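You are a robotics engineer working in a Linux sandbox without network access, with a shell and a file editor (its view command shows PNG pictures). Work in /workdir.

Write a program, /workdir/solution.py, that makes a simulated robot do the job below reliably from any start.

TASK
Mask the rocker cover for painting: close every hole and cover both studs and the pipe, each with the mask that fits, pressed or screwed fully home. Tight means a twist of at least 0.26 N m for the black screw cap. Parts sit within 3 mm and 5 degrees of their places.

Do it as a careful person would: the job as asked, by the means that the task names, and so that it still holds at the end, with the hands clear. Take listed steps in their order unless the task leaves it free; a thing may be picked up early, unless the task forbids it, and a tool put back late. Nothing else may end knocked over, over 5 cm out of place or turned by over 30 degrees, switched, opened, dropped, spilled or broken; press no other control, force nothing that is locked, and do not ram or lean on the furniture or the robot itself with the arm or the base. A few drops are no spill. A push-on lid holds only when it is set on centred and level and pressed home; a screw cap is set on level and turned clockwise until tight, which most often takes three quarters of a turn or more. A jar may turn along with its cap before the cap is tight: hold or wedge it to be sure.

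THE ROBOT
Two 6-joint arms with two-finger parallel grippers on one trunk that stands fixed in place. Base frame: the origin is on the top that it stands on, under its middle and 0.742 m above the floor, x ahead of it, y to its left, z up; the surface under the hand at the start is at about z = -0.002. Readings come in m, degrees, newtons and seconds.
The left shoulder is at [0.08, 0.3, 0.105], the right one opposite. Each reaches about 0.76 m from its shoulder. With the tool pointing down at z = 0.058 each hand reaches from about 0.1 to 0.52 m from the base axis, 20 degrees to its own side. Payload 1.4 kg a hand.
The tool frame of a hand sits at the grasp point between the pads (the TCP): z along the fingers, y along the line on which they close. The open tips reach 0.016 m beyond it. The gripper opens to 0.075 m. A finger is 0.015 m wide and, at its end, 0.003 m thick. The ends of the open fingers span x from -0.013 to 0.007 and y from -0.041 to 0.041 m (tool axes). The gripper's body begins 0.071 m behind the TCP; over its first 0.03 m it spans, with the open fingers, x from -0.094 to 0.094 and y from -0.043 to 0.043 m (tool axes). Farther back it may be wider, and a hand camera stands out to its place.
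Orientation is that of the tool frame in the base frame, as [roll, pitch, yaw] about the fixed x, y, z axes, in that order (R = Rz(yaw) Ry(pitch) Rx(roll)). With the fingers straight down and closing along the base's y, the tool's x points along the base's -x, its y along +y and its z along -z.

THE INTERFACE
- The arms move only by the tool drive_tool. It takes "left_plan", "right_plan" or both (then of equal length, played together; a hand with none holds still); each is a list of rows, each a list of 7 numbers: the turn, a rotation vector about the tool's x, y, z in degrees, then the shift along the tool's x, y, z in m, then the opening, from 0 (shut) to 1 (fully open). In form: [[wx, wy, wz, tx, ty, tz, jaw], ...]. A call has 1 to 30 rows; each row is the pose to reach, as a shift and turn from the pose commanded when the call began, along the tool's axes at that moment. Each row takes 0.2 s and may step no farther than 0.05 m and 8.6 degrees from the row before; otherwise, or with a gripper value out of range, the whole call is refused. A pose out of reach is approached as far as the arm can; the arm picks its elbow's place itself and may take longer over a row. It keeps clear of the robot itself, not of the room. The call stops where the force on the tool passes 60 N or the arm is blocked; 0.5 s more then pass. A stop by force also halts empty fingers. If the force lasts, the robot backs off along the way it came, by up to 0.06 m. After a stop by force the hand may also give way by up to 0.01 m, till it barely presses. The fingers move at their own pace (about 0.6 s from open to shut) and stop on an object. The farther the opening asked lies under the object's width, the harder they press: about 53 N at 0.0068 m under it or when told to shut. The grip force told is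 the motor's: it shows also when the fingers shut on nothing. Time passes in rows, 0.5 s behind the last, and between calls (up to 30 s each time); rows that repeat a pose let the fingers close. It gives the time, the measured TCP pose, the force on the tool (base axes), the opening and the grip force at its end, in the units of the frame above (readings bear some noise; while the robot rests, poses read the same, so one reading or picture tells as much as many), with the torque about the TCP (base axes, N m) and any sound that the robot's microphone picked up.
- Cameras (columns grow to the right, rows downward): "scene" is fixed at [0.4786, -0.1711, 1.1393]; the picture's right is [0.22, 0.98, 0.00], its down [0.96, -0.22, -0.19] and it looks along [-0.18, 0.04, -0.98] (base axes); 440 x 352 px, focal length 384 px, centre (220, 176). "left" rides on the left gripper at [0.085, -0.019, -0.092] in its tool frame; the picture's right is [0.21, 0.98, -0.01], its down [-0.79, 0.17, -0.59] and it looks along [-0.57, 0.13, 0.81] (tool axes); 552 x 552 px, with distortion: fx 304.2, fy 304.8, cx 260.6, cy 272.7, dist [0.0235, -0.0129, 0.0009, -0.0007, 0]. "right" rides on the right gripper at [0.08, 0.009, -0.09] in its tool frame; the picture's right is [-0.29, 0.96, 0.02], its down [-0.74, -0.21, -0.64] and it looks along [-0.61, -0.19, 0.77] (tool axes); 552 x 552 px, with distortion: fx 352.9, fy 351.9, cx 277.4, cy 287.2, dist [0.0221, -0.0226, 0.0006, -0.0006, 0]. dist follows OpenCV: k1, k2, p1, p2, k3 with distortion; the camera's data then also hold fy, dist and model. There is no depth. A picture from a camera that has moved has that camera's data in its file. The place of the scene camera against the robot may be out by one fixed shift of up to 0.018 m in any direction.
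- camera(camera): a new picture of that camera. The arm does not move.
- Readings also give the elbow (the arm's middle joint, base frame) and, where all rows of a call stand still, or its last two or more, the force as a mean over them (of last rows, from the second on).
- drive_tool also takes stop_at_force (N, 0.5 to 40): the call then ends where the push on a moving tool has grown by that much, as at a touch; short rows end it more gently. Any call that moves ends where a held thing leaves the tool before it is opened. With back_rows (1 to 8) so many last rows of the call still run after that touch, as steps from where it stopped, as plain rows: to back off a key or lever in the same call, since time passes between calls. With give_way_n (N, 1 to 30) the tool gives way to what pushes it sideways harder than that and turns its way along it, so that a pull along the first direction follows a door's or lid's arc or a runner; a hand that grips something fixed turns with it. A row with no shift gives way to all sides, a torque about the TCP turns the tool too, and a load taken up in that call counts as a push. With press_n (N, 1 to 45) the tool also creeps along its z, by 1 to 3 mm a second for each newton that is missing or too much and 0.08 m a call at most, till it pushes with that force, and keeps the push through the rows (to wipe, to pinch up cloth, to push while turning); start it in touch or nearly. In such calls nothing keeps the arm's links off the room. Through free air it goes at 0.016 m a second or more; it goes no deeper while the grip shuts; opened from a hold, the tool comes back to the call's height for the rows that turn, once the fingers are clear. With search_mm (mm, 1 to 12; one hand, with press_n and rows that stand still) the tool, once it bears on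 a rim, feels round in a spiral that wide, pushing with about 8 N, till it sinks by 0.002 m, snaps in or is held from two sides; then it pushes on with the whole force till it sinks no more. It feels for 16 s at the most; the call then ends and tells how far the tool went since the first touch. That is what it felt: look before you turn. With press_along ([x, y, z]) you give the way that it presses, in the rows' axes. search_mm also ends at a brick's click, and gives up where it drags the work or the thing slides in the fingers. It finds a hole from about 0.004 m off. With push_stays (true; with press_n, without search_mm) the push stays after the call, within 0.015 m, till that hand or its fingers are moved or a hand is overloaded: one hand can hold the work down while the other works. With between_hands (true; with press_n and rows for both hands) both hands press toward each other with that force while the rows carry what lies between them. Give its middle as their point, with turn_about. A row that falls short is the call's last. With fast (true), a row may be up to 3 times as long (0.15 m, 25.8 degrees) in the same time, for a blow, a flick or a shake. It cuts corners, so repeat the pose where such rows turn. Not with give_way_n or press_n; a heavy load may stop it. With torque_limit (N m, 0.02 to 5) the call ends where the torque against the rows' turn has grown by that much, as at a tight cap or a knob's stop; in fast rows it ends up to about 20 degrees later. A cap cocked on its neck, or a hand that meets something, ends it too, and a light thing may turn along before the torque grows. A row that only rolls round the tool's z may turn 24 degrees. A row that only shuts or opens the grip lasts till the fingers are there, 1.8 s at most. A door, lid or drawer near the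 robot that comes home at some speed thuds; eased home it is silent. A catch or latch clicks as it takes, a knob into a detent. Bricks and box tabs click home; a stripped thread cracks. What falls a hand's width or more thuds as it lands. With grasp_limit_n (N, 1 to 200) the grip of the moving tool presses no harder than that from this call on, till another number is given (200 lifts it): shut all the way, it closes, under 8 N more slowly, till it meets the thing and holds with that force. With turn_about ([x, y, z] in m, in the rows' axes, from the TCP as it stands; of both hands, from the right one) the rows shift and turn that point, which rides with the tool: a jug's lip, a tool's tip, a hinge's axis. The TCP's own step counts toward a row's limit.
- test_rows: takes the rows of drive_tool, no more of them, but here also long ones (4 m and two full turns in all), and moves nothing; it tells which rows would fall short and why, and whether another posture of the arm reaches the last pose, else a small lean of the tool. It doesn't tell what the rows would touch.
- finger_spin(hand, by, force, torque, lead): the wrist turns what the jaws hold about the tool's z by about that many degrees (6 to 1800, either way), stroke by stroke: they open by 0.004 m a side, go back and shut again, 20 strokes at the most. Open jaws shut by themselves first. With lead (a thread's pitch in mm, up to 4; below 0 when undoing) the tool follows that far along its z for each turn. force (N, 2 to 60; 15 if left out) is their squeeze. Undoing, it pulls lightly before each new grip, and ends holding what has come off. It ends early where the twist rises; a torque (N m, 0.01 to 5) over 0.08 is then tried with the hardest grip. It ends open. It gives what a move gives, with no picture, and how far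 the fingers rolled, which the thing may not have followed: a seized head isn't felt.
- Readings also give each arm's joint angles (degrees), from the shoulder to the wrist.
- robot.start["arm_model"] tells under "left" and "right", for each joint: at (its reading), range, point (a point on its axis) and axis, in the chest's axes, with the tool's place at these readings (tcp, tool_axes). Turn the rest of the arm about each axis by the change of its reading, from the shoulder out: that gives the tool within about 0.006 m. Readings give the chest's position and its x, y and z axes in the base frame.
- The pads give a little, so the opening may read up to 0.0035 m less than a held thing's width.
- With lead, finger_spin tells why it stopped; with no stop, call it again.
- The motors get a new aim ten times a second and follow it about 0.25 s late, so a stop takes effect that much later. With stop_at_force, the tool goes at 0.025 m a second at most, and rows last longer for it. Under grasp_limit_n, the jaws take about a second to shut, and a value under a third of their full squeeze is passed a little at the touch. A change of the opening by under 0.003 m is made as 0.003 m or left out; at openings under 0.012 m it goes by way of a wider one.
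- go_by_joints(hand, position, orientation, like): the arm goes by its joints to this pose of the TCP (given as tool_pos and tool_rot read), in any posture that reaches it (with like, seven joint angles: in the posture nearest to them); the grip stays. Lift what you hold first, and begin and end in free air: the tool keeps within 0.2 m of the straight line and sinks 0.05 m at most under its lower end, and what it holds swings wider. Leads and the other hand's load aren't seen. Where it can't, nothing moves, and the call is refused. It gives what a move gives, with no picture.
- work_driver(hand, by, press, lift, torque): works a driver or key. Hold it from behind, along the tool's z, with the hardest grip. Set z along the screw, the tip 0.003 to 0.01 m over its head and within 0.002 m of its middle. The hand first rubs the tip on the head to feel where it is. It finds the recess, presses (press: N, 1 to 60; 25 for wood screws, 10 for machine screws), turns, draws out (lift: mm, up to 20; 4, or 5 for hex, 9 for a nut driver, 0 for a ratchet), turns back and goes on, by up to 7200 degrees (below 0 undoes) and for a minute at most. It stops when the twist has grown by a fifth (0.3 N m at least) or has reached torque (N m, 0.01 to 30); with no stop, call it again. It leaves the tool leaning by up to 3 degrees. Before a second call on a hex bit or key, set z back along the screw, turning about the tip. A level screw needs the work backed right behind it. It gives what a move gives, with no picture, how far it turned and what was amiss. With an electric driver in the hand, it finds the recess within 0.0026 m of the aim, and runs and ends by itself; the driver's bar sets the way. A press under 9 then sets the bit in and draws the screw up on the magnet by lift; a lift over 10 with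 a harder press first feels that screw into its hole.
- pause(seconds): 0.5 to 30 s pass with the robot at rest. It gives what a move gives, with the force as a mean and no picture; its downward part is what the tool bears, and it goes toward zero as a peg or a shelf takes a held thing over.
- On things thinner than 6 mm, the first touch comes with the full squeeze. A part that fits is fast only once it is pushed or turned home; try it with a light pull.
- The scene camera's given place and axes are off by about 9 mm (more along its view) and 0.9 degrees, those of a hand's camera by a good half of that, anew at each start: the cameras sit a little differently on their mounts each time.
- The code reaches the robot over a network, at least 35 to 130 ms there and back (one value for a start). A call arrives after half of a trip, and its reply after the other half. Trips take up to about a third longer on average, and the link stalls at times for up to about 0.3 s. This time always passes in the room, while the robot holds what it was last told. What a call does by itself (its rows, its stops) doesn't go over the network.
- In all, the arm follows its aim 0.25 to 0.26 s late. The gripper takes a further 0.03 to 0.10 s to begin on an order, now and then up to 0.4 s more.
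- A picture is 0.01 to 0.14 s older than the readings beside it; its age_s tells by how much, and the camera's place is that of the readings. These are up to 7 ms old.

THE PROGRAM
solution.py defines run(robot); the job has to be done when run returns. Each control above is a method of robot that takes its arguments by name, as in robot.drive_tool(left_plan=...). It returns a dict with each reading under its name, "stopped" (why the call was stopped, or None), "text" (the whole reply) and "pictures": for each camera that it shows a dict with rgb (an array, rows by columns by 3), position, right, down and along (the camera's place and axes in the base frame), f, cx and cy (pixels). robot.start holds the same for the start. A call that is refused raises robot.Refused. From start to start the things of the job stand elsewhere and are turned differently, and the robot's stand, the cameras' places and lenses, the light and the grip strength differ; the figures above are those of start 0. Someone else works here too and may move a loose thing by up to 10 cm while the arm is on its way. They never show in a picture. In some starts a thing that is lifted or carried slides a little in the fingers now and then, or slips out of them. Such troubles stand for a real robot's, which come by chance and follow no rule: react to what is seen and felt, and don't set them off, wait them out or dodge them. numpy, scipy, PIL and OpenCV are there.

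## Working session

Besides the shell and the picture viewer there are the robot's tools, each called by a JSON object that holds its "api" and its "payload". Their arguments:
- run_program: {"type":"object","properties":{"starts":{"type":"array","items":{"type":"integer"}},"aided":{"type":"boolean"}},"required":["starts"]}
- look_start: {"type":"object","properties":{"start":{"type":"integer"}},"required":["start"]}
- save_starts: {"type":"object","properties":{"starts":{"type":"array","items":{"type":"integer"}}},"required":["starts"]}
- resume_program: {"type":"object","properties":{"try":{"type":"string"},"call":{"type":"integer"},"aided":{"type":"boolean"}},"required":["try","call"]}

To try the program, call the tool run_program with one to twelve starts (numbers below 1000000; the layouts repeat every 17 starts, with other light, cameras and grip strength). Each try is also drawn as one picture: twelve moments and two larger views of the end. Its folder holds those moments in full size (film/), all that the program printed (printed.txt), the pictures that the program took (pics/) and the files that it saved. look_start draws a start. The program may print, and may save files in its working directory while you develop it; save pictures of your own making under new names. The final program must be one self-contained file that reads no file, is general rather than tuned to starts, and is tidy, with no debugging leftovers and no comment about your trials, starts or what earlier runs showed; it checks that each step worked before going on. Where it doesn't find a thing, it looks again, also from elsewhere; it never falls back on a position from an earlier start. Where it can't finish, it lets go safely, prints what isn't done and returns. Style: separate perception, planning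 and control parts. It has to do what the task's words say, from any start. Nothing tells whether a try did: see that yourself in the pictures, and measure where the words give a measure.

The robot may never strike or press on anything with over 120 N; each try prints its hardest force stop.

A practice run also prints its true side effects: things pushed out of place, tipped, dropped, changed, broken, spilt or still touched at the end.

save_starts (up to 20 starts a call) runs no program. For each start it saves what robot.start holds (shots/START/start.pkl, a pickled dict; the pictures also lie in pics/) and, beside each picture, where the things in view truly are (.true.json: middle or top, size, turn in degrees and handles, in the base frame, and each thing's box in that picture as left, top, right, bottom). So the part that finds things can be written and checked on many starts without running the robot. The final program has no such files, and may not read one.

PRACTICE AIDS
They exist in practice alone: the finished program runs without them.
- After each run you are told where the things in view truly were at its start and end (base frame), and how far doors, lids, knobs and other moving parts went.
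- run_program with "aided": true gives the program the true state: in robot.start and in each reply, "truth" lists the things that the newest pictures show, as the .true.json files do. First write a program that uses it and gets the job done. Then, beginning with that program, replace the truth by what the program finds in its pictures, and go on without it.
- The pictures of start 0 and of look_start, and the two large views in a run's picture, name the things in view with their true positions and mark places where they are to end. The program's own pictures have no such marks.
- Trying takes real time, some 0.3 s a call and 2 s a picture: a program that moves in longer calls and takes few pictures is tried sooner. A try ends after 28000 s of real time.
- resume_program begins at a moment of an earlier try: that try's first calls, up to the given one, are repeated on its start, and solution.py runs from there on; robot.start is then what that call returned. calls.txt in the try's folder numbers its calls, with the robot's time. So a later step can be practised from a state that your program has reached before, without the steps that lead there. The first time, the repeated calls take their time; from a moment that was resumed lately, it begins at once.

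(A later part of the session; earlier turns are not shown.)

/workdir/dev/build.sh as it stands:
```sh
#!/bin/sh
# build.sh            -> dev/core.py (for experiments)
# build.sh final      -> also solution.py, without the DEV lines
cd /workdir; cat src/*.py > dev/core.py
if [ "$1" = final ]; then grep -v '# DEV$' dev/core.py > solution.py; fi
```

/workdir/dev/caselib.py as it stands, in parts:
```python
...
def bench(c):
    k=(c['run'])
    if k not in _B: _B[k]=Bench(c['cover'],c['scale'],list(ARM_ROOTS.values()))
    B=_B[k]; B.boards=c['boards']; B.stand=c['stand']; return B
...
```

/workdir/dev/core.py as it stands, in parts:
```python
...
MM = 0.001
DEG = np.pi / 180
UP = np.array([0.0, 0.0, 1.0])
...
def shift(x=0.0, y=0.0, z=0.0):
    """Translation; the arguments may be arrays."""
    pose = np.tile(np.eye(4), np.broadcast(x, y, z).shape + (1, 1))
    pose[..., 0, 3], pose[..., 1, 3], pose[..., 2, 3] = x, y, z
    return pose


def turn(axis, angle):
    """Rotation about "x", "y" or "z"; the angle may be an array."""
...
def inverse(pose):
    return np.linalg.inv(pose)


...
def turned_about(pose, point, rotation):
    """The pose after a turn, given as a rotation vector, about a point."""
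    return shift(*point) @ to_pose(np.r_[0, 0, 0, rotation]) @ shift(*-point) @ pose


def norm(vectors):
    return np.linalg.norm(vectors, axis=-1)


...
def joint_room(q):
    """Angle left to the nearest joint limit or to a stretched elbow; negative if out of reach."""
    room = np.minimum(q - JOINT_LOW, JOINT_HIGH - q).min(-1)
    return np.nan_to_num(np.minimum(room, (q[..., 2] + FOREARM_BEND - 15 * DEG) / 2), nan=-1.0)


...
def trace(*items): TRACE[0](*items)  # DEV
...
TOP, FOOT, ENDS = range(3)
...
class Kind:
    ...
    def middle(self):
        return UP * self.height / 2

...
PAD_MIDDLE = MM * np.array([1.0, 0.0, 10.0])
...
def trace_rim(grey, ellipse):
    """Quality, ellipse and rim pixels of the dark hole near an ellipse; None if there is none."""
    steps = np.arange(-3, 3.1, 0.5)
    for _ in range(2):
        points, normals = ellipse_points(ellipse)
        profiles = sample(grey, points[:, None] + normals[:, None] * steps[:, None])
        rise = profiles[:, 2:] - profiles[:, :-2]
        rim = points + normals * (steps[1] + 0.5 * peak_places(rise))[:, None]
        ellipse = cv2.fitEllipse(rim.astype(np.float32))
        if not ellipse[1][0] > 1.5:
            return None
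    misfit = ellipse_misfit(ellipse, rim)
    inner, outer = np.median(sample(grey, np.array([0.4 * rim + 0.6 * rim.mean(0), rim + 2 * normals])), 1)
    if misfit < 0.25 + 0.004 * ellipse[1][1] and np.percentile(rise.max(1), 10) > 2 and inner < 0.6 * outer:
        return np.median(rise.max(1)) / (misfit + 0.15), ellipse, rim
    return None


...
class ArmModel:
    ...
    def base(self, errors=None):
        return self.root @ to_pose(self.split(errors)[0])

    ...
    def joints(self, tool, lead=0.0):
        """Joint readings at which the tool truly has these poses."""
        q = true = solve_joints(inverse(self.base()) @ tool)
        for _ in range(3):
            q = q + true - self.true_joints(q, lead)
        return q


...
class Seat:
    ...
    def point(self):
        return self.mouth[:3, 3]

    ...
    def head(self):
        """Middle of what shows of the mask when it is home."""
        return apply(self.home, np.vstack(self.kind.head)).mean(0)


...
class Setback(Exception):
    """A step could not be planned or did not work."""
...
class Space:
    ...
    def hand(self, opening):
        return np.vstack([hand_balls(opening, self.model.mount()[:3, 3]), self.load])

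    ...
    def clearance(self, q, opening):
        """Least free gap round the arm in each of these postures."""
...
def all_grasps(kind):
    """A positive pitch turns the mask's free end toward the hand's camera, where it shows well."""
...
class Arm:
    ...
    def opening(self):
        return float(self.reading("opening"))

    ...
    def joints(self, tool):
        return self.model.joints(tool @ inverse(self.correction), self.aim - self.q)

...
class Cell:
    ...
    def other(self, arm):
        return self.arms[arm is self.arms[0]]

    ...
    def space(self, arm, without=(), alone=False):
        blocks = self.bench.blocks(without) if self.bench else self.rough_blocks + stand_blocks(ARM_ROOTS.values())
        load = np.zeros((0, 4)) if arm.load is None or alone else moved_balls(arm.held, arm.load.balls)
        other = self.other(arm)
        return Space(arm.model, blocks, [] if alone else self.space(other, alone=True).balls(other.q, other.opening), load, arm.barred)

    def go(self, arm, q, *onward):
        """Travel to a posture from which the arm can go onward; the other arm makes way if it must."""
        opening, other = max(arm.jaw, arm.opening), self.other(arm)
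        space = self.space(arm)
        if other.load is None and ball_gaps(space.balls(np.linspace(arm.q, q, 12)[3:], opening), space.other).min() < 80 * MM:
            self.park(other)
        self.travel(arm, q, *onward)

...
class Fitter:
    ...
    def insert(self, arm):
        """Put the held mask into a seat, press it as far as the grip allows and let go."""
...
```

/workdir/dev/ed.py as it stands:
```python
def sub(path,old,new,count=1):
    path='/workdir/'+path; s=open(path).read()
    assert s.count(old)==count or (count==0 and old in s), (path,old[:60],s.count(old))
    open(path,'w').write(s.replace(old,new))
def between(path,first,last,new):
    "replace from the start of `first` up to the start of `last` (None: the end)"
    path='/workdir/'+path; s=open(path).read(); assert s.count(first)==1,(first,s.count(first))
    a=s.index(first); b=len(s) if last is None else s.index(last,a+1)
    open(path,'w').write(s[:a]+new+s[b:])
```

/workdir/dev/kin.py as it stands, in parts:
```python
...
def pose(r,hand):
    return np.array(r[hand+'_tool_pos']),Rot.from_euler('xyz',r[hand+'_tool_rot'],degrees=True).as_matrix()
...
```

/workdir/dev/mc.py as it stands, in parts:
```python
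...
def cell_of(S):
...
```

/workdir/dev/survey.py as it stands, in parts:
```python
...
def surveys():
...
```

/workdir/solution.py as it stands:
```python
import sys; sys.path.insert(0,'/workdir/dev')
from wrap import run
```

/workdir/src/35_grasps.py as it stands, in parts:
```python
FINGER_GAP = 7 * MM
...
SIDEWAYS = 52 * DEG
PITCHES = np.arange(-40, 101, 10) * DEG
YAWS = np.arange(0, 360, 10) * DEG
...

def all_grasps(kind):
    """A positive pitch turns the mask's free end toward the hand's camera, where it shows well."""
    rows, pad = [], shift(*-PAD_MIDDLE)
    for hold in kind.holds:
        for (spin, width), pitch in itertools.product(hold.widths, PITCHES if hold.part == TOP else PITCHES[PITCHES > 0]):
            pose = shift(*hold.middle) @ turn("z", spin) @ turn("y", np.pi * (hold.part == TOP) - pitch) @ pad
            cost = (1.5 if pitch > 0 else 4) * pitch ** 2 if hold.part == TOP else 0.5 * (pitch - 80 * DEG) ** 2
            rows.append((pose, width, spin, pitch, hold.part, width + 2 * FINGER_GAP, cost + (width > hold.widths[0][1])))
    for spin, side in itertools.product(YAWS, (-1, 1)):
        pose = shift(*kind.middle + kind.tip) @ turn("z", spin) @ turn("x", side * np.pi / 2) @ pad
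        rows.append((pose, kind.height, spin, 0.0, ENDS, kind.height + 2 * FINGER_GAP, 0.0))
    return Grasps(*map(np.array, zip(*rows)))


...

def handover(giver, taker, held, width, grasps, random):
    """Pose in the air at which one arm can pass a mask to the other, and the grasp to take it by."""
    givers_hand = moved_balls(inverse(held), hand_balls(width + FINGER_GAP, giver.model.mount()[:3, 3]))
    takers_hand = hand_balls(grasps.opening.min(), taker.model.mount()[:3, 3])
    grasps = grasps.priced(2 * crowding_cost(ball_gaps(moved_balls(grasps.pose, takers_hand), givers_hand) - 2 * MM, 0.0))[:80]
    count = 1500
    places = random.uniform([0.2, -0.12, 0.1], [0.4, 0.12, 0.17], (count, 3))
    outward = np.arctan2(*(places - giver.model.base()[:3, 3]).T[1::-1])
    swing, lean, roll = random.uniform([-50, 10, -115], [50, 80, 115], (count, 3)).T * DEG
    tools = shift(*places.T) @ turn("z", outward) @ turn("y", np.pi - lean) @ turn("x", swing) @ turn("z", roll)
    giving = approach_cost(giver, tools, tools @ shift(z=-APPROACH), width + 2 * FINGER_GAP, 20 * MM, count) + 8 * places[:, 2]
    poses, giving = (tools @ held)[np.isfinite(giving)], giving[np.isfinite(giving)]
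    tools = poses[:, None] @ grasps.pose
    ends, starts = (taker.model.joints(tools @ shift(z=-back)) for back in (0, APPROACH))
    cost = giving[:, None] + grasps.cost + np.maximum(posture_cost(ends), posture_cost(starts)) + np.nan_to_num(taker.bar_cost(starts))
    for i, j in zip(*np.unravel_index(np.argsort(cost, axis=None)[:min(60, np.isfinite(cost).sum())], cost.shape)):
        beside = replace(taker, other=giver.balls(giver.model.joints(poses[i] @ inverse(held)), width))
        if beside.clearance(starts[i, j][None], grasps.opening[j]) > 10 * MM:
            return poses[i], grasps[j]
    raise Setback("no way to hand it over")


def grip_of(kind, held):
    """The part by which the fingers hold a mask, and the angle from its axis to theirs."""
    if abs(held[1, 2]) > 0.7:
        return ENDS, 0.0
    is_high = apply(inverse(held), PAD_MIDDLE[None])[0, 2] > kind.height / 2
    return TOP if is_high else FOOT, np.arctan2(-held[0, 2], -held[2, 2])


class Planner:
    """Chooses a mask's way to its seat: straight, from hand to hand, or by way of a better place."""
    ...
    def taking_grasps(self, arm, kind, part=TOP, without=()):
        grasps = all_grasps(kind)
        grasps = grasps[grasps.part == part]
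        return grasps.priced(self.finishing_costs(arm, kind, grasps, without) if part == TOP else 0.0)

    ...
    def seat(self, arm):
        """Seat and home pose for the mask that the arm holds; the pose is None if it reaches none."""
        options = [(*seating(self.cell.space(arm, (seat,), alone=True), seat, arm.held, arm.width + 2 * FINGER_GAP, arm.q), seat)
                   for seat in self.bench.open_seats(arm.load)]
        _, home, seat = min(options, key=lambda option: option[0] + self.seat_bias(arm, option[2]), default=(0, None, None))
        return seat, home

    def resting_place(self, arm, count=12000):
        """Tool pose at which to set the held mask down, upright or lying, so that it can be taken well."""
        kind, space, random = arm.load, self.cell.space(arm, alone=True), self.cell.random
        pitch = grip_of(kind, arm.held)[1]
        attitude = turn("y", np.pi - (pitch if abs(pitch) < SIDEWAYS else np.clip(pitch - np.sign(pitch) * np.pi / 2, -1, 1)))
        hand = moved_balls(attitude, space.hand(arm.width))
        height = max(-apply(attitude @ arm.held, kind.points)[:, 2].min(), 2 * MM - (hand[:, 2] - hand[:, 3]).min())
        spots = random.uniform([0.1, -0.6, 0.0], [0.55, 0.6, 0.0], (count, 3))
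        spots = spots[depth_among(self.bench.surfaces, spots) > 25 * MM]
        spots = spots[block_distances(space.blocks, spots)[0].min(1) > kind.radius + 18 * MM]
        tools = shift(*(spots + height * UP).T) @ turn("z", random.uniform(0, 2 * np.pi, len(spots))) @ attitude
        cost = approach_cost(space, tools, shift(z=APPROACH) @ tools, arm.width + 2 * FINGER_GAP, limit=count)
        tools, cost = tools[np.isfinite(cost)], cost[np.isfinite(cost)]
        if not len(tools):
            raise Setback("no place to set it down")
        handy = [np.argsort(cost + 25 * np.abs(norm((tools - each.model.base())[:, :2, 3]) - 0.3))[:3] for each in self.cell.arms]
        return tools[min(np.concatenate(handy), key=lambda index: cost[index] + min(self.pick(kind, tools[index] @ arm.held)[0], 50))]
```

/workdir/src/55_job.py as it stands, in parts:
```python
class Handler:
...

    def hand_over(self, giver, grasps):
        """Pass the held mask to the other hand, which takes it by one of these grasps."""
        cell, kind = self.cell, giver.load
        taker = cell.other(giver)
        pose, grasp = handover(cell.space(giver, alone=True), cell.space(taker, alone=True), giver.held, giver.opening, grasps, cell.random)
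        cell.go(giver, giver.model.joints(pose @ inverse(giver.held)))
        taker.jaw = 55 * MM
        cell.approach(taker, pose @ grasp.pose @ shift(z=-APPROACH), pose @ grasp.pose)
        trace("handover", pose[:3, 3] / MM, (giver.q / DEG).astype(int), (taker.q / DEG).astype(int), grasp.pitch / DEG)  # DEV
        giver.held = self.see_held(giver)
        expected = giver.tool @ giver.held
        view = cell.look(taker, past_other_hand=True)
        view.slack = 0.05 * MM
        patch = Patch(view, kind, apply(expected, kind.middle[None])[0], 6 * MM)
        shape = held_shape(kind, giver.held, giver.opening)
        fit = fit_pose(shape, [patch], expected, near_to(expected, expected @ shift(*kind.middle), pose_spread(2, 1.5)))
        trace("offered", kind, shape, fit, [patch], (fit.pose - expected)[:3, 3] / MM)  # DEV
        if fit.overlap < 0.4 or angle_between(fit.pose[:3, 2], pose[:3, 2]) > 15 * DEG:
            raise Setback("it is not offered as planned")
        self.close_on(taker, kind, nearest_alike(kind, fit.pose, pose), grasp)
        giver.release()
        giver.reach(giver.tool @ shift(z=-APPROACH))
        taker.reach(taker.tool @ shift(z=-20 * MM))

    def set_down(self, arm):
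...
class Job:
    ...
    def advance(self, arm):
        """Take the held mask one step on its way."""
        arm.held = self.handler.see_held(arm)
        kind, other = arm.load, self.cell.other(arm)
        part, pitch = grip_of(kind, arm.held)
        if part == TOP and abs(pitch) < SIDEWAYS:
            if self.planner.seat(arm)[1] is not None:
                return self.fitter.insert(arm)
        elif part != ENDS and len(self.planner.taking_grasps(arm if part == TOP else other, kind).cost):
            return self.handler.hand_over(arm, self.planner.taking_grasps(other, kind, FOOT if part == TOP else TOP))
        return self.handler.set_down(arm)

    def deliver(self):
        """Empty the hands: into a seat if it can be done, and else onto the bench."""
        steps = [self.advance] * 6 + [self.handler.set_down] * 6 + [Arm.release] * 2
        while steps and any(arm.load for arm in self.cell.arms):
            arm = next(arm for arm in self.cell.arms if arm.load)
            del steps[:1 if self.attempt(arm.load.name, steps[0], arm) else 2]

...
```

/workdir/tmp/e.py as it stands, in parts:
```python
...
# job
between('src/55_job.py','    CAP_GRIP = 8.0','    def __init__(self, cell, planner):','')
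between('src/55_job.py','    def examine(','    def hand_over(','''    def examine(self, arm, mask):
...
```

View /workdir/tmp/a.png

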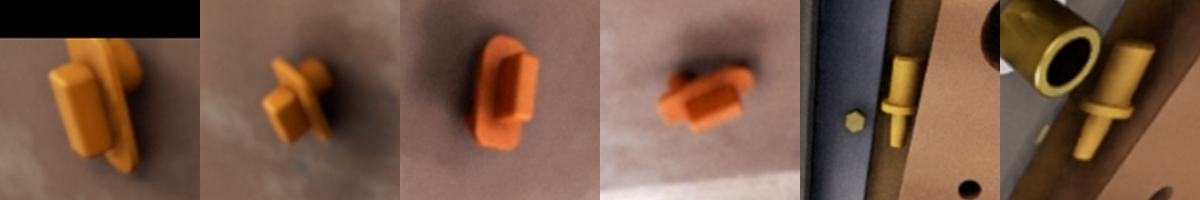

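```bash
cd /workdir && cat > dev/t_inf.py <<'E'
import sys; sys.path.insert(0,'/workdir/dev')
from mc import *
for S in surveys():
    if S['start'] not in (22,21): continue
    C=cell_of(S); arm=C.arms[1]; print('base',arm.model.base()[:3,3])
    for m in C.bench.masks:
        if m.tilt==99 and m.point[0]>.52:
            for a in (142,38):
                keep=m.pose; m.pose=turned_about(m.pose,m.point,UP*a*DEG); pose=m.settled; m.pose=keep
                sp=C.space(arm,(m,),alone=True); G=all_grasps(m.kind); G=G[(pose@G.pose)[:,2,2]<-.6]; T=pose@G.pose
                q=arm.model.joints(T); q0=arm.model.joints(T@shift(z=-APPROACH)); ok=(joint_room(q)>JOINT_MARGIN); ok2=ok&(joint_room(q0)>JOINT_MARGIN)
                r=m.point-arm.model.base()[:3,3]
                print(m.point,'r',norm(r[:2]).round(2),'axis rel',round((np.arctan2(pose[1,2],pose[0,2])-np.arctan2(r[1],r[0]))/DEG),ok.sum(),ok2.sum(),sorted([(round(float(sp.clearance(q[i][None],G.opening[i]-FINGER_GAP)[0]/MM),1),int(G.part[i]),round(G.pitch[i]/DEG),round(np.arccos(-T[i,2,2])/DEG)) for i in np.flatnonzero(ok2)])[::-1][:4])
E
python dev/t_inf.py
```

```text
base [ 0.06 -0.31  0.11]
[ 0.53 -0.44  0.01] r 0.49 axis rel 8 0 0 []
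[ 0.53 -0.44  0.01] r 0.49 axis rel -96 68 62 [(2.5, 1, 100, 19), (1.9, 1, 80, 10), (1.5, 1, 90, 13), (1.3, 1, 70, 15)]
base [ 0.07 -0.28  0.11]
[ 0.56 -0.19  0.01] r 0.49 axis rel 111 64 60 [(3.7, 1, 100, 19), (3.0, 1, 80, 10), (2.6, 1, 90, 13), (2.2, 1, 100, 21)]
[ 0.56 -0.19  0.01] r 0.49 axis rel 7 0 0 []
[ 0.63 -0.21  0.01] r 0.56 axis rel 18 0 0 []
[ 0.63 -0.21  0.01] r 0.56 axis rel -86 40 39 [(1.7, 1, 80, 20), (1.3, 1, 90, 22), (1.2, 1, 70, 22), (0.9, 1, 100, 28)]
```

```bash
cd /workdir && sed -i 's/^PITCHES = np.arange(-40, 101, 10)/PITCHES = np.arange(-40, 141, 10)/' src/35_grasps.py && sh dev/build.sh && cat > dev/t_ho.py <<'E'
import sys; sys.path.insert(0,'/workdir/dev')
from mc import *
S=next(surveys()); C=cell_of(S); P=Planner(C); a,b=C.arms
for k in C.bench.kinds[1:]:
    G=all_grasps(k)
    for part in (TOP,FOOT):
        T=P.taking_grasps(b,k,1-part); out=[]
        for p in range(20 if part else 60,141,20):
            g=G[np.flatnonzero((G.part==part)&(abs(G.pitch-p*DEG)<.01))[0]]
            try: pose,t=handover(C.space(a,alone=True),C.space(b,alone=True),inverse(g.pose),g.width,T,C.random); out.append(f'{p}:{t.pitch/DEG:.0f}/{t.cost-T.cost[0]:.1f}')
            except (Setback,IndexError) as e: out.append(f'{p}:-')
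        print(k.name,'TF'[part],*out)
E
python dev/t_ho.py; python dev/mc.py 1 3 4 5 7 14
```

```text
blue bung T 60:90/0.1 80:70/0.2 100:60/0.2 120:50/1.1 140:80/4.4
blue bung F 20:-10/0.3 40:-10/0.3 60:0/0.0 80:0/0.0 100:0/0.1 120:-20/3.6 140:-
orange sensor mask T 60:80/0.3 80:70/0.3 100:70/0.5 120:80/4.5 140:-
orange sensor mask F 20:-10/0.6 40:-10/0.5 60:-10/0.4 80:10/0.3 100:30/2.9 120:- 140:-
red pipe cap T 60:90/0.3 80:80/0.2 100:40/0.6 120:- 140:-
red pipe cap F 20:-20/0.8 40:10/0.0 60:-10/0.2 80:10/0.1 100:10/0.4 120:- 140:-
green stud cap T 60:90/0.4 80:70/0.5 100:50/1.3 120:- 140:-
green stud cap F 20:-10/0.4 40:0/0.2 60:10/0.2 80:10/0.5 100:10/1.5 120:- 140:-
yellow bung T 60:80/0.2 80:90/0.3 100:60/0.3 120:70/2.2 140:-
yellow bung F 20:-10/0.4 40:-10/0.4 60:0/0.1 80:10/0.1 100:10/0.6 120:50/3.2 140:-
1 yel[64, -40]t99: 12rT 5rF
3 yel[47, 55]t99: 4lF 10lT; ora[59, 19]t30: 10lF
4 yel[53, -44]t99: 10rT 4rF
5 yel[56, -19]t99: 3rF 9rT; yel[63, -21]t99: 11rT 4rF
7 yel[46, -59]t99: 9rT 3rF
14 yel[46, 64]t99: 4lF 10lT
```

```bash
cd /workdir && python - <<'E'
import sys; sys.path.insert(0,'dev')
from ed import *
between('src/35_grasps.py','def all_grasps(','    for spin, side in itertools.product(YAWS','''def grip_point(kind, hold, width, pitch):
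    """Where the pads go: the hold's middle, or nearer the end if the fingers lean over a collar.

    None where there is no such place."""
    if pitch < 95 * DEG or not kind.plug:
        return hold.middle
    brim, gap = np.sqrt(kind.width ** 2 - width ** 2) / 2, np.abs(kind.head[0][:, 2] - hold.middle[2]).min()
    slide = max((6 * MM - brim * np.cos(pitch)) / np.sin(pitch) + 1 * MM - gap, 0)
    point = hold.middle + UP * (slide if hold.part == TOP else -slide)
    return point if 2 * MM < point[2] < kind.height - 2 * MM else None


def all_grasps(kind):
    """A positive pitch turns the mask's free end toward the hand's camera, where it shows well."""
    rows, pad = [], shift(*-PAD_MIDDLE)
    for hold in kind.holds:
        for (spin, width), pitch in itertools.product(hold.widths, PITCHES if hold.part == TOP else PITCHES[PITCHES > 0]):
            point = grip_point(kind, hold, width, pitch)
            if point is not None:
                pose = shift(*point) @ turn("z", spin) @ turn("y", np.pi * (hold.part == TOP) - pitch) @ pad
                cost = (1.5 if pitch > 0 else 4) * pitch ** 2 if hold.part == TOP else 0.5 * (pitch - 80 * DEG) ** 2
                cost += 8 * max(pitch - 100 * DEG, 0) + (width > hold.widths[0][1])
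                rows.append((pose, width, spin, pitch, hold.part, width + 2 * FINGER_GAP, cost))
''')
sub('src/35_grasps.py','''def handover(giver, taker, held, width, grasps, random):
    """Pose in the air at which one arm can pass a mask to the other, and the grasp to take it by."""''','''def meeting(giver, taker, held, width, grasps, random):
    """Pose in the air at which one arm can pass a mask to the other and the grasp to take it by, or None."""''')
sub('src/35_grasps.py','''    raise Setback("no way to hand it over")''','''    return None''')
sub('src/35_grasps.py','''    def resting_place(''','''    def handover(self, giver):
        """Where and how to pass on a mask that can't be seated as it is held, or None.

        The other hand takes the free end: the top in order to seat it, or the foot in order to give it back."""
        kind, taker = giver.load, self.cell.other(giver)
        part = grip_of(kind, giver.held)[0]
        if part == ENDS or not len(self.taking_grasps(giver if part == TOP else taker, kind).cost):
            return None
        grasps = self.taking_grasps(taker, kind, FOOT if part == TOP else TOP)
        spaces = (self.cell.space(arm, alone=True) for arm in (giver, taker))
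        return meeting(*spaces, giver.held, giver.opening, grasps, self.cell.random)

    def resting_place(''')
between('src/55_job.py','    def hand_over(','        cell.go(giver,','''    def hand_over(self, giver, pose, grasp):
        """Offer the held mask at a pose, and take it with the other hand."""
        cell, kind = self.cell, giver.load
        taker = cell.other(giver)
''')
between('src/55_job.py','        kind, other = arm.load, self.cell.other(arm)','    def deliver(','''        part, pitch = grip_of(arm.load, arm.held)
        if part == TOP and abs(pitch) < SIDEWAYS:
            if self.planner.seat(arm)[1] is not None:
                return self.fitter.insert(arm)
        elif plan := self.planner.handover(arm):
            return self.handler.hand_over(arm, *plan)
        return self.handler.set_down(arm)

''')
E
sh dev/build.sh; python dev/mc.py 1 3 5; cat > dev/sum.sh <<'E'
# sum.sh RUN : verdict and setbacks of each try
for d in $(ls -dv /workdir/runs/$1_start*); do echo "== ${d##*start} $(grep -h VERDICT $d/trace.txt | cut -d' ' -f4-) $(grep -h '] sounds' $d/trace.txt | sed 's/.*sounds//; s/real.*//' | cut -c1-120)"
awk '/ next /{k=$4} /SETBACK|CRASH|CAPPED|set down/{ if($0!~/no free way/){ s=$0; sub(/SETBACK /,"",s); sub(/ t[0-9]+\]/,"]",s); sub(/ \[.[a-z_]*.(,.*)?\]$/,"",s); gsub(/ (screw cap|bung|sensor mask|pipe cap|stud cap)/,"",s); sub(/there is no such mask where it seemed to be/,"absent",s); printf "%s; ", substr(s,1,70); n++; if(n>='${2:-12}') exit } } END{if(n)print ""}' $d/trace.txt; done
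E
```

```text
1 yel[64, -40]t99: inf 5rF
3 yel[47, 55]t99: 4lF 12lT; ora[59, 19]t30: inf
5 yel[56, -19]t99: 3rF 11rT; yel[63, -21]t99: 16rT 4rF
```

{"api": "run_program", "payload": {"starts": [0,1,2,3,4,5,6,7,8], "aided": true}}

```text
start 0: the program ran to its end; ended at 1597 s after 1233 calls; force stops 0; side effects: none; picture: runs/024_start0/film.png
truly, at the start (base frame, m): blue bung middle [0.585, -0.381, 0.017], turned -116.0 degrees; blue bung middle [0.201, -0.465, 0.017], turned 77.0 degrees; blue bung middle [0.374, 0.296, 0.017], turned -54.0 degrees; blue bung middle [0.464, 0.235, 0.017], turned -74.0 degrees; yellow bung middle [0.441, -0.514, 0.025], turned 136.0 degrees; yellow bung middle [0.5, -0.144, 0.008], turned 76.0 degrees; yellow bung middle [0.499, -0.275, 0.007], turned 26.0 degrees; yellow bung middle [0.251, 0.058, 0.011], turned 103.0 degrees; green stud cap middle [0.371, -0.442, 0.034], turned 142.0 degrees; green stud cap middle [0.276, 0.223, 0.034], turned -140.0 degrees; red pipe cap middle [0.337, 0.207, 0.037], turned -1.0 degrees; black screw cap middle [0.407, -0.634, 0.015], turned -171.0 degrees; orange sensor mask middle [0.244, 0.305, 0.014], turned 166.0 degrees; mask board middle [0.384, -0.516, 0.01], turned 111.0 degrees; mask board middle [0.302, 0.173, 0.01], turned 88.0 degrees; rocker cover middle [0.346, -0.165, 0.044], turned 100.0 degrees
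truly, at the end (base frame, m): blue bung middle [0.368, -0.291, 0.06], turned -102.0 degrees; blue bung middle [0.354, -0.206, 0.06], turned 120.0 degrees; blue bung middle [0.339, -0.122, 0.06], turned -106.0 degrees; blue bung middle [0.325, -0.037, 0.06], turned -113.0 degrees; yellow bung middle [0.458, -0.298, 0.058], turned 165.0 degrees; yellow bung middle [0.286, -0.327, 0.058], turned -178.0 degrees; yellow bung middle [0.235, -0.03, 0.059], turned -12.0 degrees; yellow bung middle [0.407, -0.001, 0.058], turned 20.0 degrees; red pipe cap middle [0.084, -0.115, 0.009], turned -166.0 degrees; black screw cap middle [0.32, -0.256, 0.074], turned 151.0 degrees; orange sensor mask middle [0.29, -0.086, 0.059], turned 99.0 degrees; mask board middle [0.384, -0.516, 0.01], turned 111.0 degrees

start 1: the program ran to its end; ended at 2224 s after 1819 calls; force stops 1, the hardest at 60 N; side effects: none; picture: runs/024_start1/film.png
truly, at the start (base frame, m): blue bung middle [0.487, -0.09, 0.014], turned -9.0 degrees; blue bung middle [0.449, 0.143, 0.014], turned 108.0 degrees; blue bung middle [0.528, -0.261, 0.014], turned -144.0 degrees; blue bung middle [0.418, -0.643, 0.014], turned -14.0 degrees; yellow bung middle [0.402, 0.111, 0.006], turned -177.0 degrees; yellow bung middle [0.144, -0.271, 0.006], turned -63.0 degrees; yellow bung middle [0.355, 0.237, 0.006], turned -18.0 degrees; yellow bung middle [0.619, -0.387, 0.006], turned -64.0 degrees; green stud cap middle [0.376, -0.523, 0.029], turned 61.0 degrees; red pipe cap middle [0.325, -0.553, 0.031], turned 78.0 degrees; black screw cap middle [0.125, 0.082, 0.012], turned 33.0 degrees; orange sensor mask middle [0.51, -0.642, 0.011], turned -72.0 degrees; mask board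 middle [0.279, 0.152, 0.008], turned -54.0 degrees; mask board middle [0.375, -0.494, 0.008], turned -75.0 degrees; rocker cover middle [0.319, -0.17, 0.037], turned -75.0 degrees
truly, at the end (base frame, m): blue bung middle [0.328, -0.205, 0.052], turned -18.0 degrees; blue bung middle [0.291, -0.061, 0.052], turned 99.0 degrees; blue bung middle [0.524, -0.248, 0.014], turned -135.0 degrees; blue bung middle [0.347, -0.277, 0.052], turned 28.0 degrees; yellow bung middle [0.279, -0.314, 0.05], turned 32.0 degrees; yellow bung middle [0.143, -0.278, 0.006], turned -91.0 degrees; yellow bung middle [0.237, -0.506, 0.006], turned 63.0 degrees; yellow bung middle [0.112, -0.022, 0.006], turned -7.0 degrees; green stud cap middle [0.3, -0.251, 0.06], turned 175.0 degrees; red pipe cap middle [0.39, -0.295, 0.062], turned 95.0 degrees; black screw cap middle [0.335, -0.088, 0.064], turned 74.0 degrees; orange sensor mask middle [0.374, -0.231, 0.05], turned -75.0 degrees; rocker cover middle [0.319, -0.169, 0.037], turned -75.0 degrees; mask board middle [0.376, -0.492, 0.008], turned -75.0 degrees; mask board middle [0.279, 0.152, 0.008], turned -53.0 degrees

start 2: the program ran to its end; ended at 1154 s after 874 calls; force stops 0; side effects: none; picture: runs/024_start2/film.png
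truly, at the start (base frame, m): blue bung middle [0.222, -0.498, 0.011], turned 102.0 degrees; blue bung middle [0.607, -0.457, 0.011], turned -56.0 degrees; blue bung middle [0.126, 0.183, 0.011], turned 97.0 degrees; blue bung middle [0.576, 0.116, 0.011], turned 171.0 degrees; yellow bung middle [0.496, -0.196, 0.002], turned -37.0 degrees; yellow bung middle [0.195, 0.208, 0.002], turned 125.0 degrees; yellow bung middle [0.505, -0.331, 0.002], turned 110.0 degrees; yellow bung middle [0.229, 0.039, 0.002], turned 175.0 degrees; green stud cap middle [0.355, 0.345, 0.027], turned 35.0 degrees; green stud cap middle [0.345, -0.316, 0.027], turned -169.0 degrees; red pipe cap middle [0.41, -0.327, 0.03], turned 155.0 degrees; black screw cap middle [0.212, -0.292, 0.009], turned 13.0 degrees; orange sensor mask middle [0.36, 0.428, 0.008], turned -136.0 degrees; mask board middle [0.353, 0.309, 0.005], turned 93.0 degrees; mask board middle [0.363, -0.37, 0.005], turned 82.0 degrees; rocker cover middle [0.354, -0.047, 0.036], turned 90.0 degrees
truly, at the end (base frame, m): blue bung middle [0.355, -0.169, 0.052], turned 172.0 degrees; blue bung middle [0.355, -0.087, 0.053], turned 29.0 degrees; blue bung middle [0.354, -0.005, 0.053], turned -180.0 degrees; blue bung middle [0.354, 0.077, 0.053], turned 152.0 degrees; yellow bung middle [0.439, -0.189, 0.051], turned 10.0 degrees; yellow bung middle [0.272, -0.191, 0.051], turned 2.0 degrees; yellow bung middle [0.27, 0.097, 0.05], turned -130.0 degrees; yellow bung middle [0.437, 0.098, 0.05], turned -25.0 degrees; green stud cap middle [0.397, 0.036, 0.062], turned -64.0 degrees; green stud cap middle [0.398, -0.128, 0.062], turned -146.0 degrees; red pipe cap middle [0.312, 0.108, 0.064], turned 179.0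 degrees; black screw cap middle [0.315, -0.129, 0.066], turned 117.0 degrees; orange sensor mask middle [0.313, 0.036, 0.051], turned 90.0 degrees; mask board middle [0.363, -0.37, 0.005], turned 82.0 degrees; mask board middle [0.353, 0.309, 0.005], turned 93.0 degrees

start 3: the program ran to its end; ended at 1214 s after 930 calls; force stops 1, the hardest at 60 N; side effects: none; picture: runs/024_start3/film.png
truly, at the start (base frame, m): blue bung middle [0.191, -0.038, 0.01], turned -10.0 degrees; blue bung middle [0.34, -0.379, 0.01], turned 156.0 degrees; blue bung middle [0.219, 0.218, 0.01], turned 6.0 degrees; blue bung middle [0.209, 0.438, 0.01], turned 142.0 degrees; yellow bung middle [0.477, -0.14, 0.001], turned 23.0 degrees; yellow bung middle [0.481, 0.564, 0.001], turned 137.0 degrees; yellow bung middle [0.465, -0.362, 0.001], turned -132.0 degrees; yellow bung middle [0.483, 0.51, 0.001], turned 151.0 degrees; green stud cap middle [0.415, -0.204, 0.025], turned -166.0 degrees; green stud cap middle [0.432, 0.47, 0.025], turned -148.0 degrees; red pipe cap middle [0.482, 0.434, 0.028], turned -99.0 degrees; black screw cap middle [0.485, -0.083, 0.008], turned 158.0 degrees; orange sensor mask middle [0.597, 0.203, 0.007], turned 81.0 degrees; mask board middle [0.428, -0.263, 0.004], turned 86.0 degrees; mask board middle [0.419, 0.412, 0.004], turned 78.0 degrees; rocker cover middle [0.37, 0.108, 0.034], turned 82.0 degrees
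truly, at the end (base frame, m): blue bung middle [0.354, -0.008, 0.049], turned -29.0 degrees; blue bung middle [0.365, 0.069, 0.05], turned -142.0 degrees; blue bung middle [0.388, 0.225, 0.049], turned 10.0 degrees; blue bung middle [0.377, 0.147, 0.049], turned 79.0 degrees; yellow bung middle [0.312, 0.256, 0.047], turned 55.0 degrees; yellow bung middle [0.47, 0.233, 0.048], turned -18.0 degrees; green stud cap middle [0.423, 0.18, 0.059], turned 172.0 degrees; red pipe cap middle [0.354, 0.26, 0.06], turned -120.0 degrees; black screw cap middle [0.321, 0.036, 0.062], turned 63.0 degrees; orange sensor mask middle [0.344, 0.192, 0.048], turned 82.0 degrees

start 4: the program ran to its end; ended at 1832 s after 1403 calls; force stops 1, the hardest at 60 N; side effects: none; picture: runs/024_start4/film.png
truly, at the start (base frame, m): blue bung middle [0.225, -0.44, 0.011], turned 36.0 degrees; blue bung middle [0.189, -0.624, 0.011], turned -88.0 degrees; blue bung middle [0.19, -0.07, 0.011], turned 34.0 degrees; blue bung middle [0.354, 0.086, 0.011], turned -38.0 degrees; yellow bung middle [0.208, -0.269, 0.002], turned 106.0 degrees; yellow bung middle [0.113, 0.018, 0.002], turned 151.0 degrees; yellow bung middle [0.525, -0.427, 0.002], turned -60.0 degrees; yellow bung middle [0.085, -0.055, 0.002], turned 167.0 degrees; green stud cap middle [0.392, -0.471, 0.025], turned 11.0 degrees; red pipe cap middle [0.339, 0.254, 0.028], turned 156.0 degrees; black screw cap middle [0.266, -0.514, 0.009], turned -180.0 degrees; orange sensor mask middle [0.541, 0.095, 0.008], turned 74.0 degrees; mask board middle [0.327, 0.19, 0.005], turned 110.0 degrees; mask board middle [0.382, -0.509, 0.005], turned 95.0 degrees; rocker cover middle [0.349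, -0.159, 0.034], turned 96.0 degrees
truly, at the end (base frame, m): blue bung middle [0.346, -0.123, 0.048], turned 98.0 degrees; blue bung middle [0.362, -0.272, 0.048], turned -24.0 degrees; blue bung middle [0.354, -0.197, 0.048], turned -8.0 degrees; blue bung middle [0.338, -0.049, 0.048], turned -54.0 degrees; yellow bung middle [0.44, -0.282, 0.046], turned -125.0 degrees; yellow bung middle [0.411, -0.022, 0.046], turned 14.0 degrees; yellow bung middle [0.261, -0.038, 0.046], turned -38.0 degrees; red pipe cap middle [0.298, -0.025, 0.058], turned 92.0 degrees; black screw cap middle [0.331, -0.278, 0.062], turned -162.0 degrees; orange sensor mask middle [0.305, -0.09, 0.047], turned 97.0 degrees; mask board middle [0.382, -0.509, 0.005], turned 95.0 degrees

start 5: the program ran to its end; ended at 1324 s after 977 calls; force stops 0; side effects: none; picture: runs/024_start5/film.png
truly, at the start (base frame, m): blue bung middle [0.601, -0.336, 0.012], turned 42.0 degrees; blue bung middle [0.328, -0.6, 0.014], turned -76.0 degrees; blue bung middle [0.37, 0.3, 0.012], turned 158.0 degrees; blue bung middle [0.513, 0.133, 0.012], turned -160.0 degrees; yellow bung middle [0.464, -0.512, 0.002], turned -41.0 degrees; yellow bung middle [0.544, -0.207, 0.002], turned 71.0 degrees; yellow bung middle [0.618, -0.22, 0.002], turned -26.0 degrees; yellow bung middle [0.162, 0.257, 0.002], turned -91.0 degrees; green stud cap middle [0.292, -0.47, 0.028], turned -10.0 degrees; green stud cap middle [0.326, 0.214, 0.028], turned 2.0 degrees; red pipe cap middle [0.38, 0.231, 0.031], turned 37.0 degrees; black screw cap middle [0.2, -0.35, 0.01], turned -143.0 degrees; orange sensor mask middle [0.114, 0.061, 0.008], turned -56.0 degrees; mask board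 middle [0.288, -0.514, 0.005], turned 104.0 degrees; mask board middle [0.315, 0.181, 0.005], turned 97.0 degrees; rocker cover middle [0.339, -0.163, 0.037], turned 96.0 degrees
truly, at the end (base frame, m): blue bung middle [0.344, -0.205, 0.054], turned 72.0 degrees; blue bung middle [0.352, -0.289, 0.054], turned -9.0 degrees; blue bung middle [0.336, -0.121, 0.054], turned 107.0 degrees; blue bung middle [0.328, -0.037, 0.054], turned 168.0 degrees; yellow bung middle [0.269, -0.318, 0.052], turned 39.0 degrees; yellow bung middle [0.241, -0.024, 0.052], turned 24.0 degrees; yellow bung middle [0.41, -0.008, 0.052], turned -14.0 degrees; yellow bung middle [0.439, -0.302, 0.052], turned -4.0 degrees; green stud cap middle [0.376, -0.075, 0.064], turned 56.0 degrees; green stud cap middle [0.392, -0.242, 0.064], turned -17.0 degrees; red pipe cap middle [0.283, -0.01, 0.065], turned 0.0 degrees; black screw cap middle [0.307, -0.251, 0.068], turned -148.0 degrees; orange sensor mask middle [0.29, -0.083, 0.052], turned 95.0 degrees; mask board middle [0.288, -0.514, 0.005], turned 104.0 degrees

start 6: the program ran to its end; ended at 1366 s after 1162 calls; force stops 1, the hardest at 60 N; side effects: none; picture: runs/024_start6/film.png
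truly, at the start (base frame, m): blue bung middle [0.099, -0.139, 0.012], turned -95.0 degrees; blue bung middle [0.122, -0.22, 0.012], turned -128.0 degrees; blue bung middle [0.147, 0.176, 0.012], turned -73.0 degrees; blue bung middle [0.472, 0.263, 0.012], turned -87.0 degrees; yellow bung middle [0.366, -0.431, 0.003], turned -135.0 degrees; yellow bung middle [0.292, 0.467, 0.003], turned 117.0 degrees; yellow bung middle [0.209, -0.351, 0.003], turned -166.0 degrees; yellow bung middle [0.341, 0.255, 0.003], turned -11.0 degrees; green stud cap middle [0.324, -0.285, 0.027], turned -61.0 degrees; green stud cap middle [0.333, 0.374, 0.027], turned 145.0 degrees; red pipe cap middle [0.364, 0.401, 0.03], turned -25.0 degrees; black screw cap middle [0.45, -0.406, 0.01], turned 119.0 degrees; orange sensor mask middle [0.523, 0.175, 0.009], turned -129.0 degrees; mask board middle [0.329, 0.347, 0.006], turned 92.0 degrees; mask board middle [0.325, -0.348, 0.006], turned 95.0 degrees; rocker cover middle [0.32, -0.012, 0.036], turned 90.0 degrees
truly, at the end (base frame, m): blue bung middle [0.318, -0.131, 0.051], turned -123.0 degrees; blue bung middle [0.319, -0.052, 0.052], turned -166.0 degrees; blue bung middle [0.319, 0.027, 0.051], turned -33.0 degrees; blue bung middle [0.32, 0.106, 0.051], turned -127.0 degrees; yellow bung middle [0.24, 0.126, 0.05], turned -134.0 degrees; yellow bung middle [0.4, 0.125, 0.049], turned -127.0 degrees; green stud cap middle [0.361, 0.066, 0.061], turned 96.0 degrees; red pipe cap middle [0.281, 0.136, 0.062], turned -89.0 degrees; black screw cap middle [0.28, -0.091, 0.064], turned -109.0 degrees; orange sensor mask middle [0.28, 0.067, 0.05], turned 89.0 degrees; mask board middle [0.329, 0.347, 0.006], turned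 92.0 degrees; mask board middle [0.325, -0.348, 0.006], turned 95.0 degrees

start 7: the program ran to its end; ended at 2207 s after 1451 calls; force stops 0; side effects: none; picture: runs/024_start7/film.png
truly, at the start (base frame, m): blue bung middle [0.344, -0.447, 0.015], turned -87.0 degrees; blue bung middle [0.142, -0.577, 0.015], turned 121.0 degrees; blue bung middle [0.497, -0.025, 0.015], turned -50.0 degrees; blue bung middle [0.129, -0.085, 0.015], turned -112.0 degrees; yellow bung middle [0.483, -0.354, 0.005], turned -82.0 degrees; yellow bung middle [0.45, 0.161, 0.005], turned -31.0 degrees; yellow bung middle [0.451, -0.606, 0.005], turned -48.0 degrees; yellow bung middle [0.171, -0.15, 0.005], turned 164.0 degrees; red pipe cap middle [0.388, 0.171, 0.033], turned 46.0 degrees; black screw cap middle [0.22, -0.506, 0.013], turned -147.0 degrees; orange sensor mask middle [0.112, 0.098, 0.011], turned -91.0 degrees; rocker cover middle [0.322, -0.209, 0.04], turned 92.0 degrees; mask board middle [0.334, 0.139, 0.008], turned 95.0 degrees; mask board middle [0.341, -0.543, 0.008], turned 86.0 degrees
truly, at the end (base frame, m): blue bung middle [0.324, -0.25, 0.056], turned -64.0 degrees; blue bung middle [0.321, -0.168, 0.056], turned -146.0 degrees; blue bung middle [0.327, -0.332, 0.056], turned -88.0 degrees; blue bung middle [0.318, -0.086, 0.056], turned -153.0 degrees; yellow bung middle [0.162, 0.024, 0.005], turned -61.0 degrees; yellow bung middle [0.45, 0.161, 0.005], turned -31.0 degrees; yellow bung middle [0.451, -0.606, 0.005], turned -48.0 degrees; yellow bung middle [0.212, -0.518, 0.005], turned 30.0 degrees; green stud cap middle [0.369, -0.289, 0.066], turned -131.0 degrees; red pipe cap middle [0.388, 0.171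, 0.033], turned 46.0 degrees; black screw cap middle [0.285, -0.292, 0.069], turned -89.0 degrees; orange sensor mask middle [0.112, 0.098, 0.011], turned -91.0 degrees; rocker cover middle [0.322, -0.209, 0.04], turned 92.0 degrees; mask board middle [0.341, -0.543, 0.008], turned 86.0 degrees; mask board middle [0.334, 0.139, 0.008], turned 95.0 degrees

start 8: the program ran to its end; ended at 1624 s after 1190 calls; force stops 1, the hardest at 60 N; side effects: none; picture: runs/024_start8/film.png
truly, at the start (base frame, m): blue bung middle [0.039, -0.52, 0.016], turned 132.0 degrees; blue bung middle [0.049, -0.425, 0.016], turned 92.0 degrees; blue bung middle [0.219, 0.024, 0.016], turned -80.0 degrees; blue bung middle [0.099, -0.081, 0.016], turned -110.0 degrees; yellow bung middle [0.404, -0.414, 0.008], turned -12.0 degrees; yellow bung middle [0.181, -0.078, 0.008], turned 121.0 degrees; yellow bung middle [0.213, -0.605, 0.017], turned -68.0 degrees; yellow bung middle [0.451, -0.064, 0.008], turned -46.0 degrees; red pipe cap middle [0.395, 0.169, 0.034], turned -65.0 degrees; black screw cap middle [0.216, -0.721, 0.015], turned -47.0 degrees; orange sensor mask middle [0.102, 0.046, 0.013], turned 37.0 degrees; rocker cover middle [0.295, -0.25, 0.04], turned 81.0 degrees; mask board middle [0.377, 0.102, 0.01], turned 111.0 degrees; mask board middle [0.283, -0.613, 0.01], turned 42.0 degrees
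truly, at the end (base frame, m): blue bung middle [0.277, -0.363, 0.055], turned -159.0 degrees; blue bung middle [0.301, -0.212, 0.055], turned -145.0 degrees; blue bung middle [0.289, -0.287, 0.055], turned -135.0 degrees; blue bung middle [0.313, -0.136, 0.055], turned -75.0 degrees; red pipe cap middle [0.28, -0.102, 0.065], turned -145.0 degrees; black screw cap middle [0.246, -0.319, 0.067], turned 80.0 degrees; orange sensor mask middle [0.102, 0.046, 0.013], turned 37.0 degrees; mask board middle [0.284, -0.615, 0.01], turned 42.0 degrees; rocker cover middle [0.295, -0.25, 0.04], turned 81.0 degrees
```

```bash
cd /workdir; sh dev/sum.sh 024
```

```text
== 0 1 t=1587 bla-0.1 blu-0.1 blu-0.1 blu-0.1 blu-0.1 ora+0.2 red-!? gre+1.2 gre+1.2 yel+0.1 yel+0.1 yel+0.1 yel+1.1  [] 
[412] orange it can't be brought over a seat; [419] set down orange [145.2 8.8 18.0]; [439] orange its pose stays unclear; [454] orange its pose stays unclear; [464] red it has slipped out of the fingers; [482] red the fingers did not close on it as planned; [505] red it has slipped out of the fingers; [513] red absent; [525] red the fingers did not close on it as planned; [536] red the fingers did not close on it as planned; [610] set down green [150.9 76.6 7.4]; [732] yellow the fingers did not close on it as planned; 
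== 1 5 t=2218 bla+0.0 blu+0.2 blu-!? blu+0.2 blu+0.2 ora-0.7 red-1.0 gre-!? gre-0.2 yel-!? yel-!? yel+0.1 yel-!?  [] 
[456] blue it does not find its seat; [528] blue the fingers did not close on it as planned; [582] blue the fingers did not close on it as planned; [601] blue the fingers did not close on it as planned; [794] green absent; [865] green stopped in row 3 (right hand): the held thing left the too; [886] green stopped in row 3 (right hand): the held thing left the too; [917] yellow the fingers did not close on it as planned; [937] yellow the fingers did not close on it as planned; [1029] yellow the fingers did not close on it as planned; [1082] yellow the arm fell short; [1156] set down yellow [242.9 -510.9 14.7]; 
== 2 0 t=1137 bla+0.4 blu-0.2 blu+0.8 blu+0.8 blu+0.8 ora+0.1 red-0.5 gre+0.6 gre+0.6 yel+0.9 yel+0.9 yel-0.1 yel-0.1  [] 
[107] black absent; [139] black it can't be brought over a seat; [667] yellow the fingers did not close on it as planned; 
== 3 0 t=1204 bla-0.5 blu-0.7 blu+0.3 blu-0.7 blu-0.7 ora-0.5 red-1.6 gre+0.4 gre+0.4 yel+0.3 yel-0.7 yel+0.3 yel-0.7  [] 
[405] orange no way to grip it; [422] orange the fingers did not close on it as planned; [435] red it has slipped out of the fingers; [518] green stopped in row 3 (right hand): the held thing left the too; [587] red no way to grip it; [619] set down orange [88.4 -32.1 60.6]; [627] orange absent; [873] orange the fingers did not close on it as planned; 
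== 4 1 t=1821 bla-!? blu+0.2 blu+0.2 blu+0.2 blu+0.2 ora+0.4 red-1.0 gre+0.8 gre+0.8 yel+0.1 yel+0.1 yel+0.1 yel+0.1  [] 
[211] black it has turned in the fingers; [275] black it does not sit straight in its seat; [502] red it can't be brought over a seat; [525] red it has slipped out of the fingers; [837] black absent; [847] yellow the arm fell short; [928] yellow the fingers did not close on it as planned; [1001] yellow the fingers did not close on it as planned; [1021] yellow the fingers did not close on it as planned; [1072] set down yellow [194.5 -46.9 15.4]; [1125] black absent; [1144] black absent; 
== 5 0 t=1313 bla+0.8 blu+0.5 blu+0.5 blu+0.5 blu+0.5 ora-0.2 red-1.1 gre+1.1 gre+1.1 yel+0.6 yel+0.6 yel+0.6 yel+0.6  [] 
[495] set down green [127.9 -8.0 11.0]; [538] green it can't be brought over a seat; [544] set down green [142.6 -2.1 9.9]; [818] yellow the fingers did not close on it as planned; 
== 6 0 t=1350 bla-0.8 blu-0.9 blu+0.1 blu-0.9 blu-0.9 ora-0.7 red-1.8 gre+0.2 gre+0.2 yel-0.9 yel-0.9 yel-0.9 yel+0.1  [(649, 'thud, thud')] 
[347] blue absent; [651] yellow stopped in row 8 (left hand): the held thing left the too; [712] blue absent; [715] yellow absent; [867] yellow the fingers did not close on it as planned; [964] blue absent; [1011] blue the arm fell short; [1026] blue the arm fell short; 
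== 7 7 t=2201 bla-0.4 blu-0.0 blu-0.0 blu-0.0 blu-0.0 ora-!? red-!? gre+0.8 gre-!? yel-!? yel-!? yel-!? yel-!?  [] 
[338] blue absent; [376] blue the arm fell short; [433] blue the arm fell short; [497] set down blue [135.7 -17.5 12.3]; [553] green stopped in row 3 (right hand): the held thing left the too; [723] set down yellow [116.4 4.7 6.8]; [881] set down yellow [150.7 -25.4 6.4]; [1031] set down yellow [150.7 28.3 6.4]; [1157] set down yellow [99.3 -21.1 6.4]; [1288] set down yellow [202.5 -524.1 7.5]; [1398] set down yellow [198.6 -518.6 8.8]; [1426] set down yellow [190.3 -516.8 8.1]; 
== 8 2 t=1614 bla-0.5 blu-0.1 blu-0.1 blu-0.1 blu-0.1 ora-!? red-1.6 gre+0.3 gre+0.3 yel-0.2 yel-0.2 yel-0.2 yel-!  [] 
[94] black absent; [229] orange absent; [260] red it has turned in the fingers; [326] set down green [125.6 -9.7 11.7]; [342] green stopped in row 2 (right hand): the held thing left the too; [349] orange absent; [362] green stopped in row 3 (right hand): the held thing left the too; [429] green stopped in row 2 (right hand): the held thing left the too; [545] yellow the arm fell short; [769] yellow the fingers did not close on it as planned; [786] yellow the fingers did not close on it as planned; [951] orange absent; 
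```

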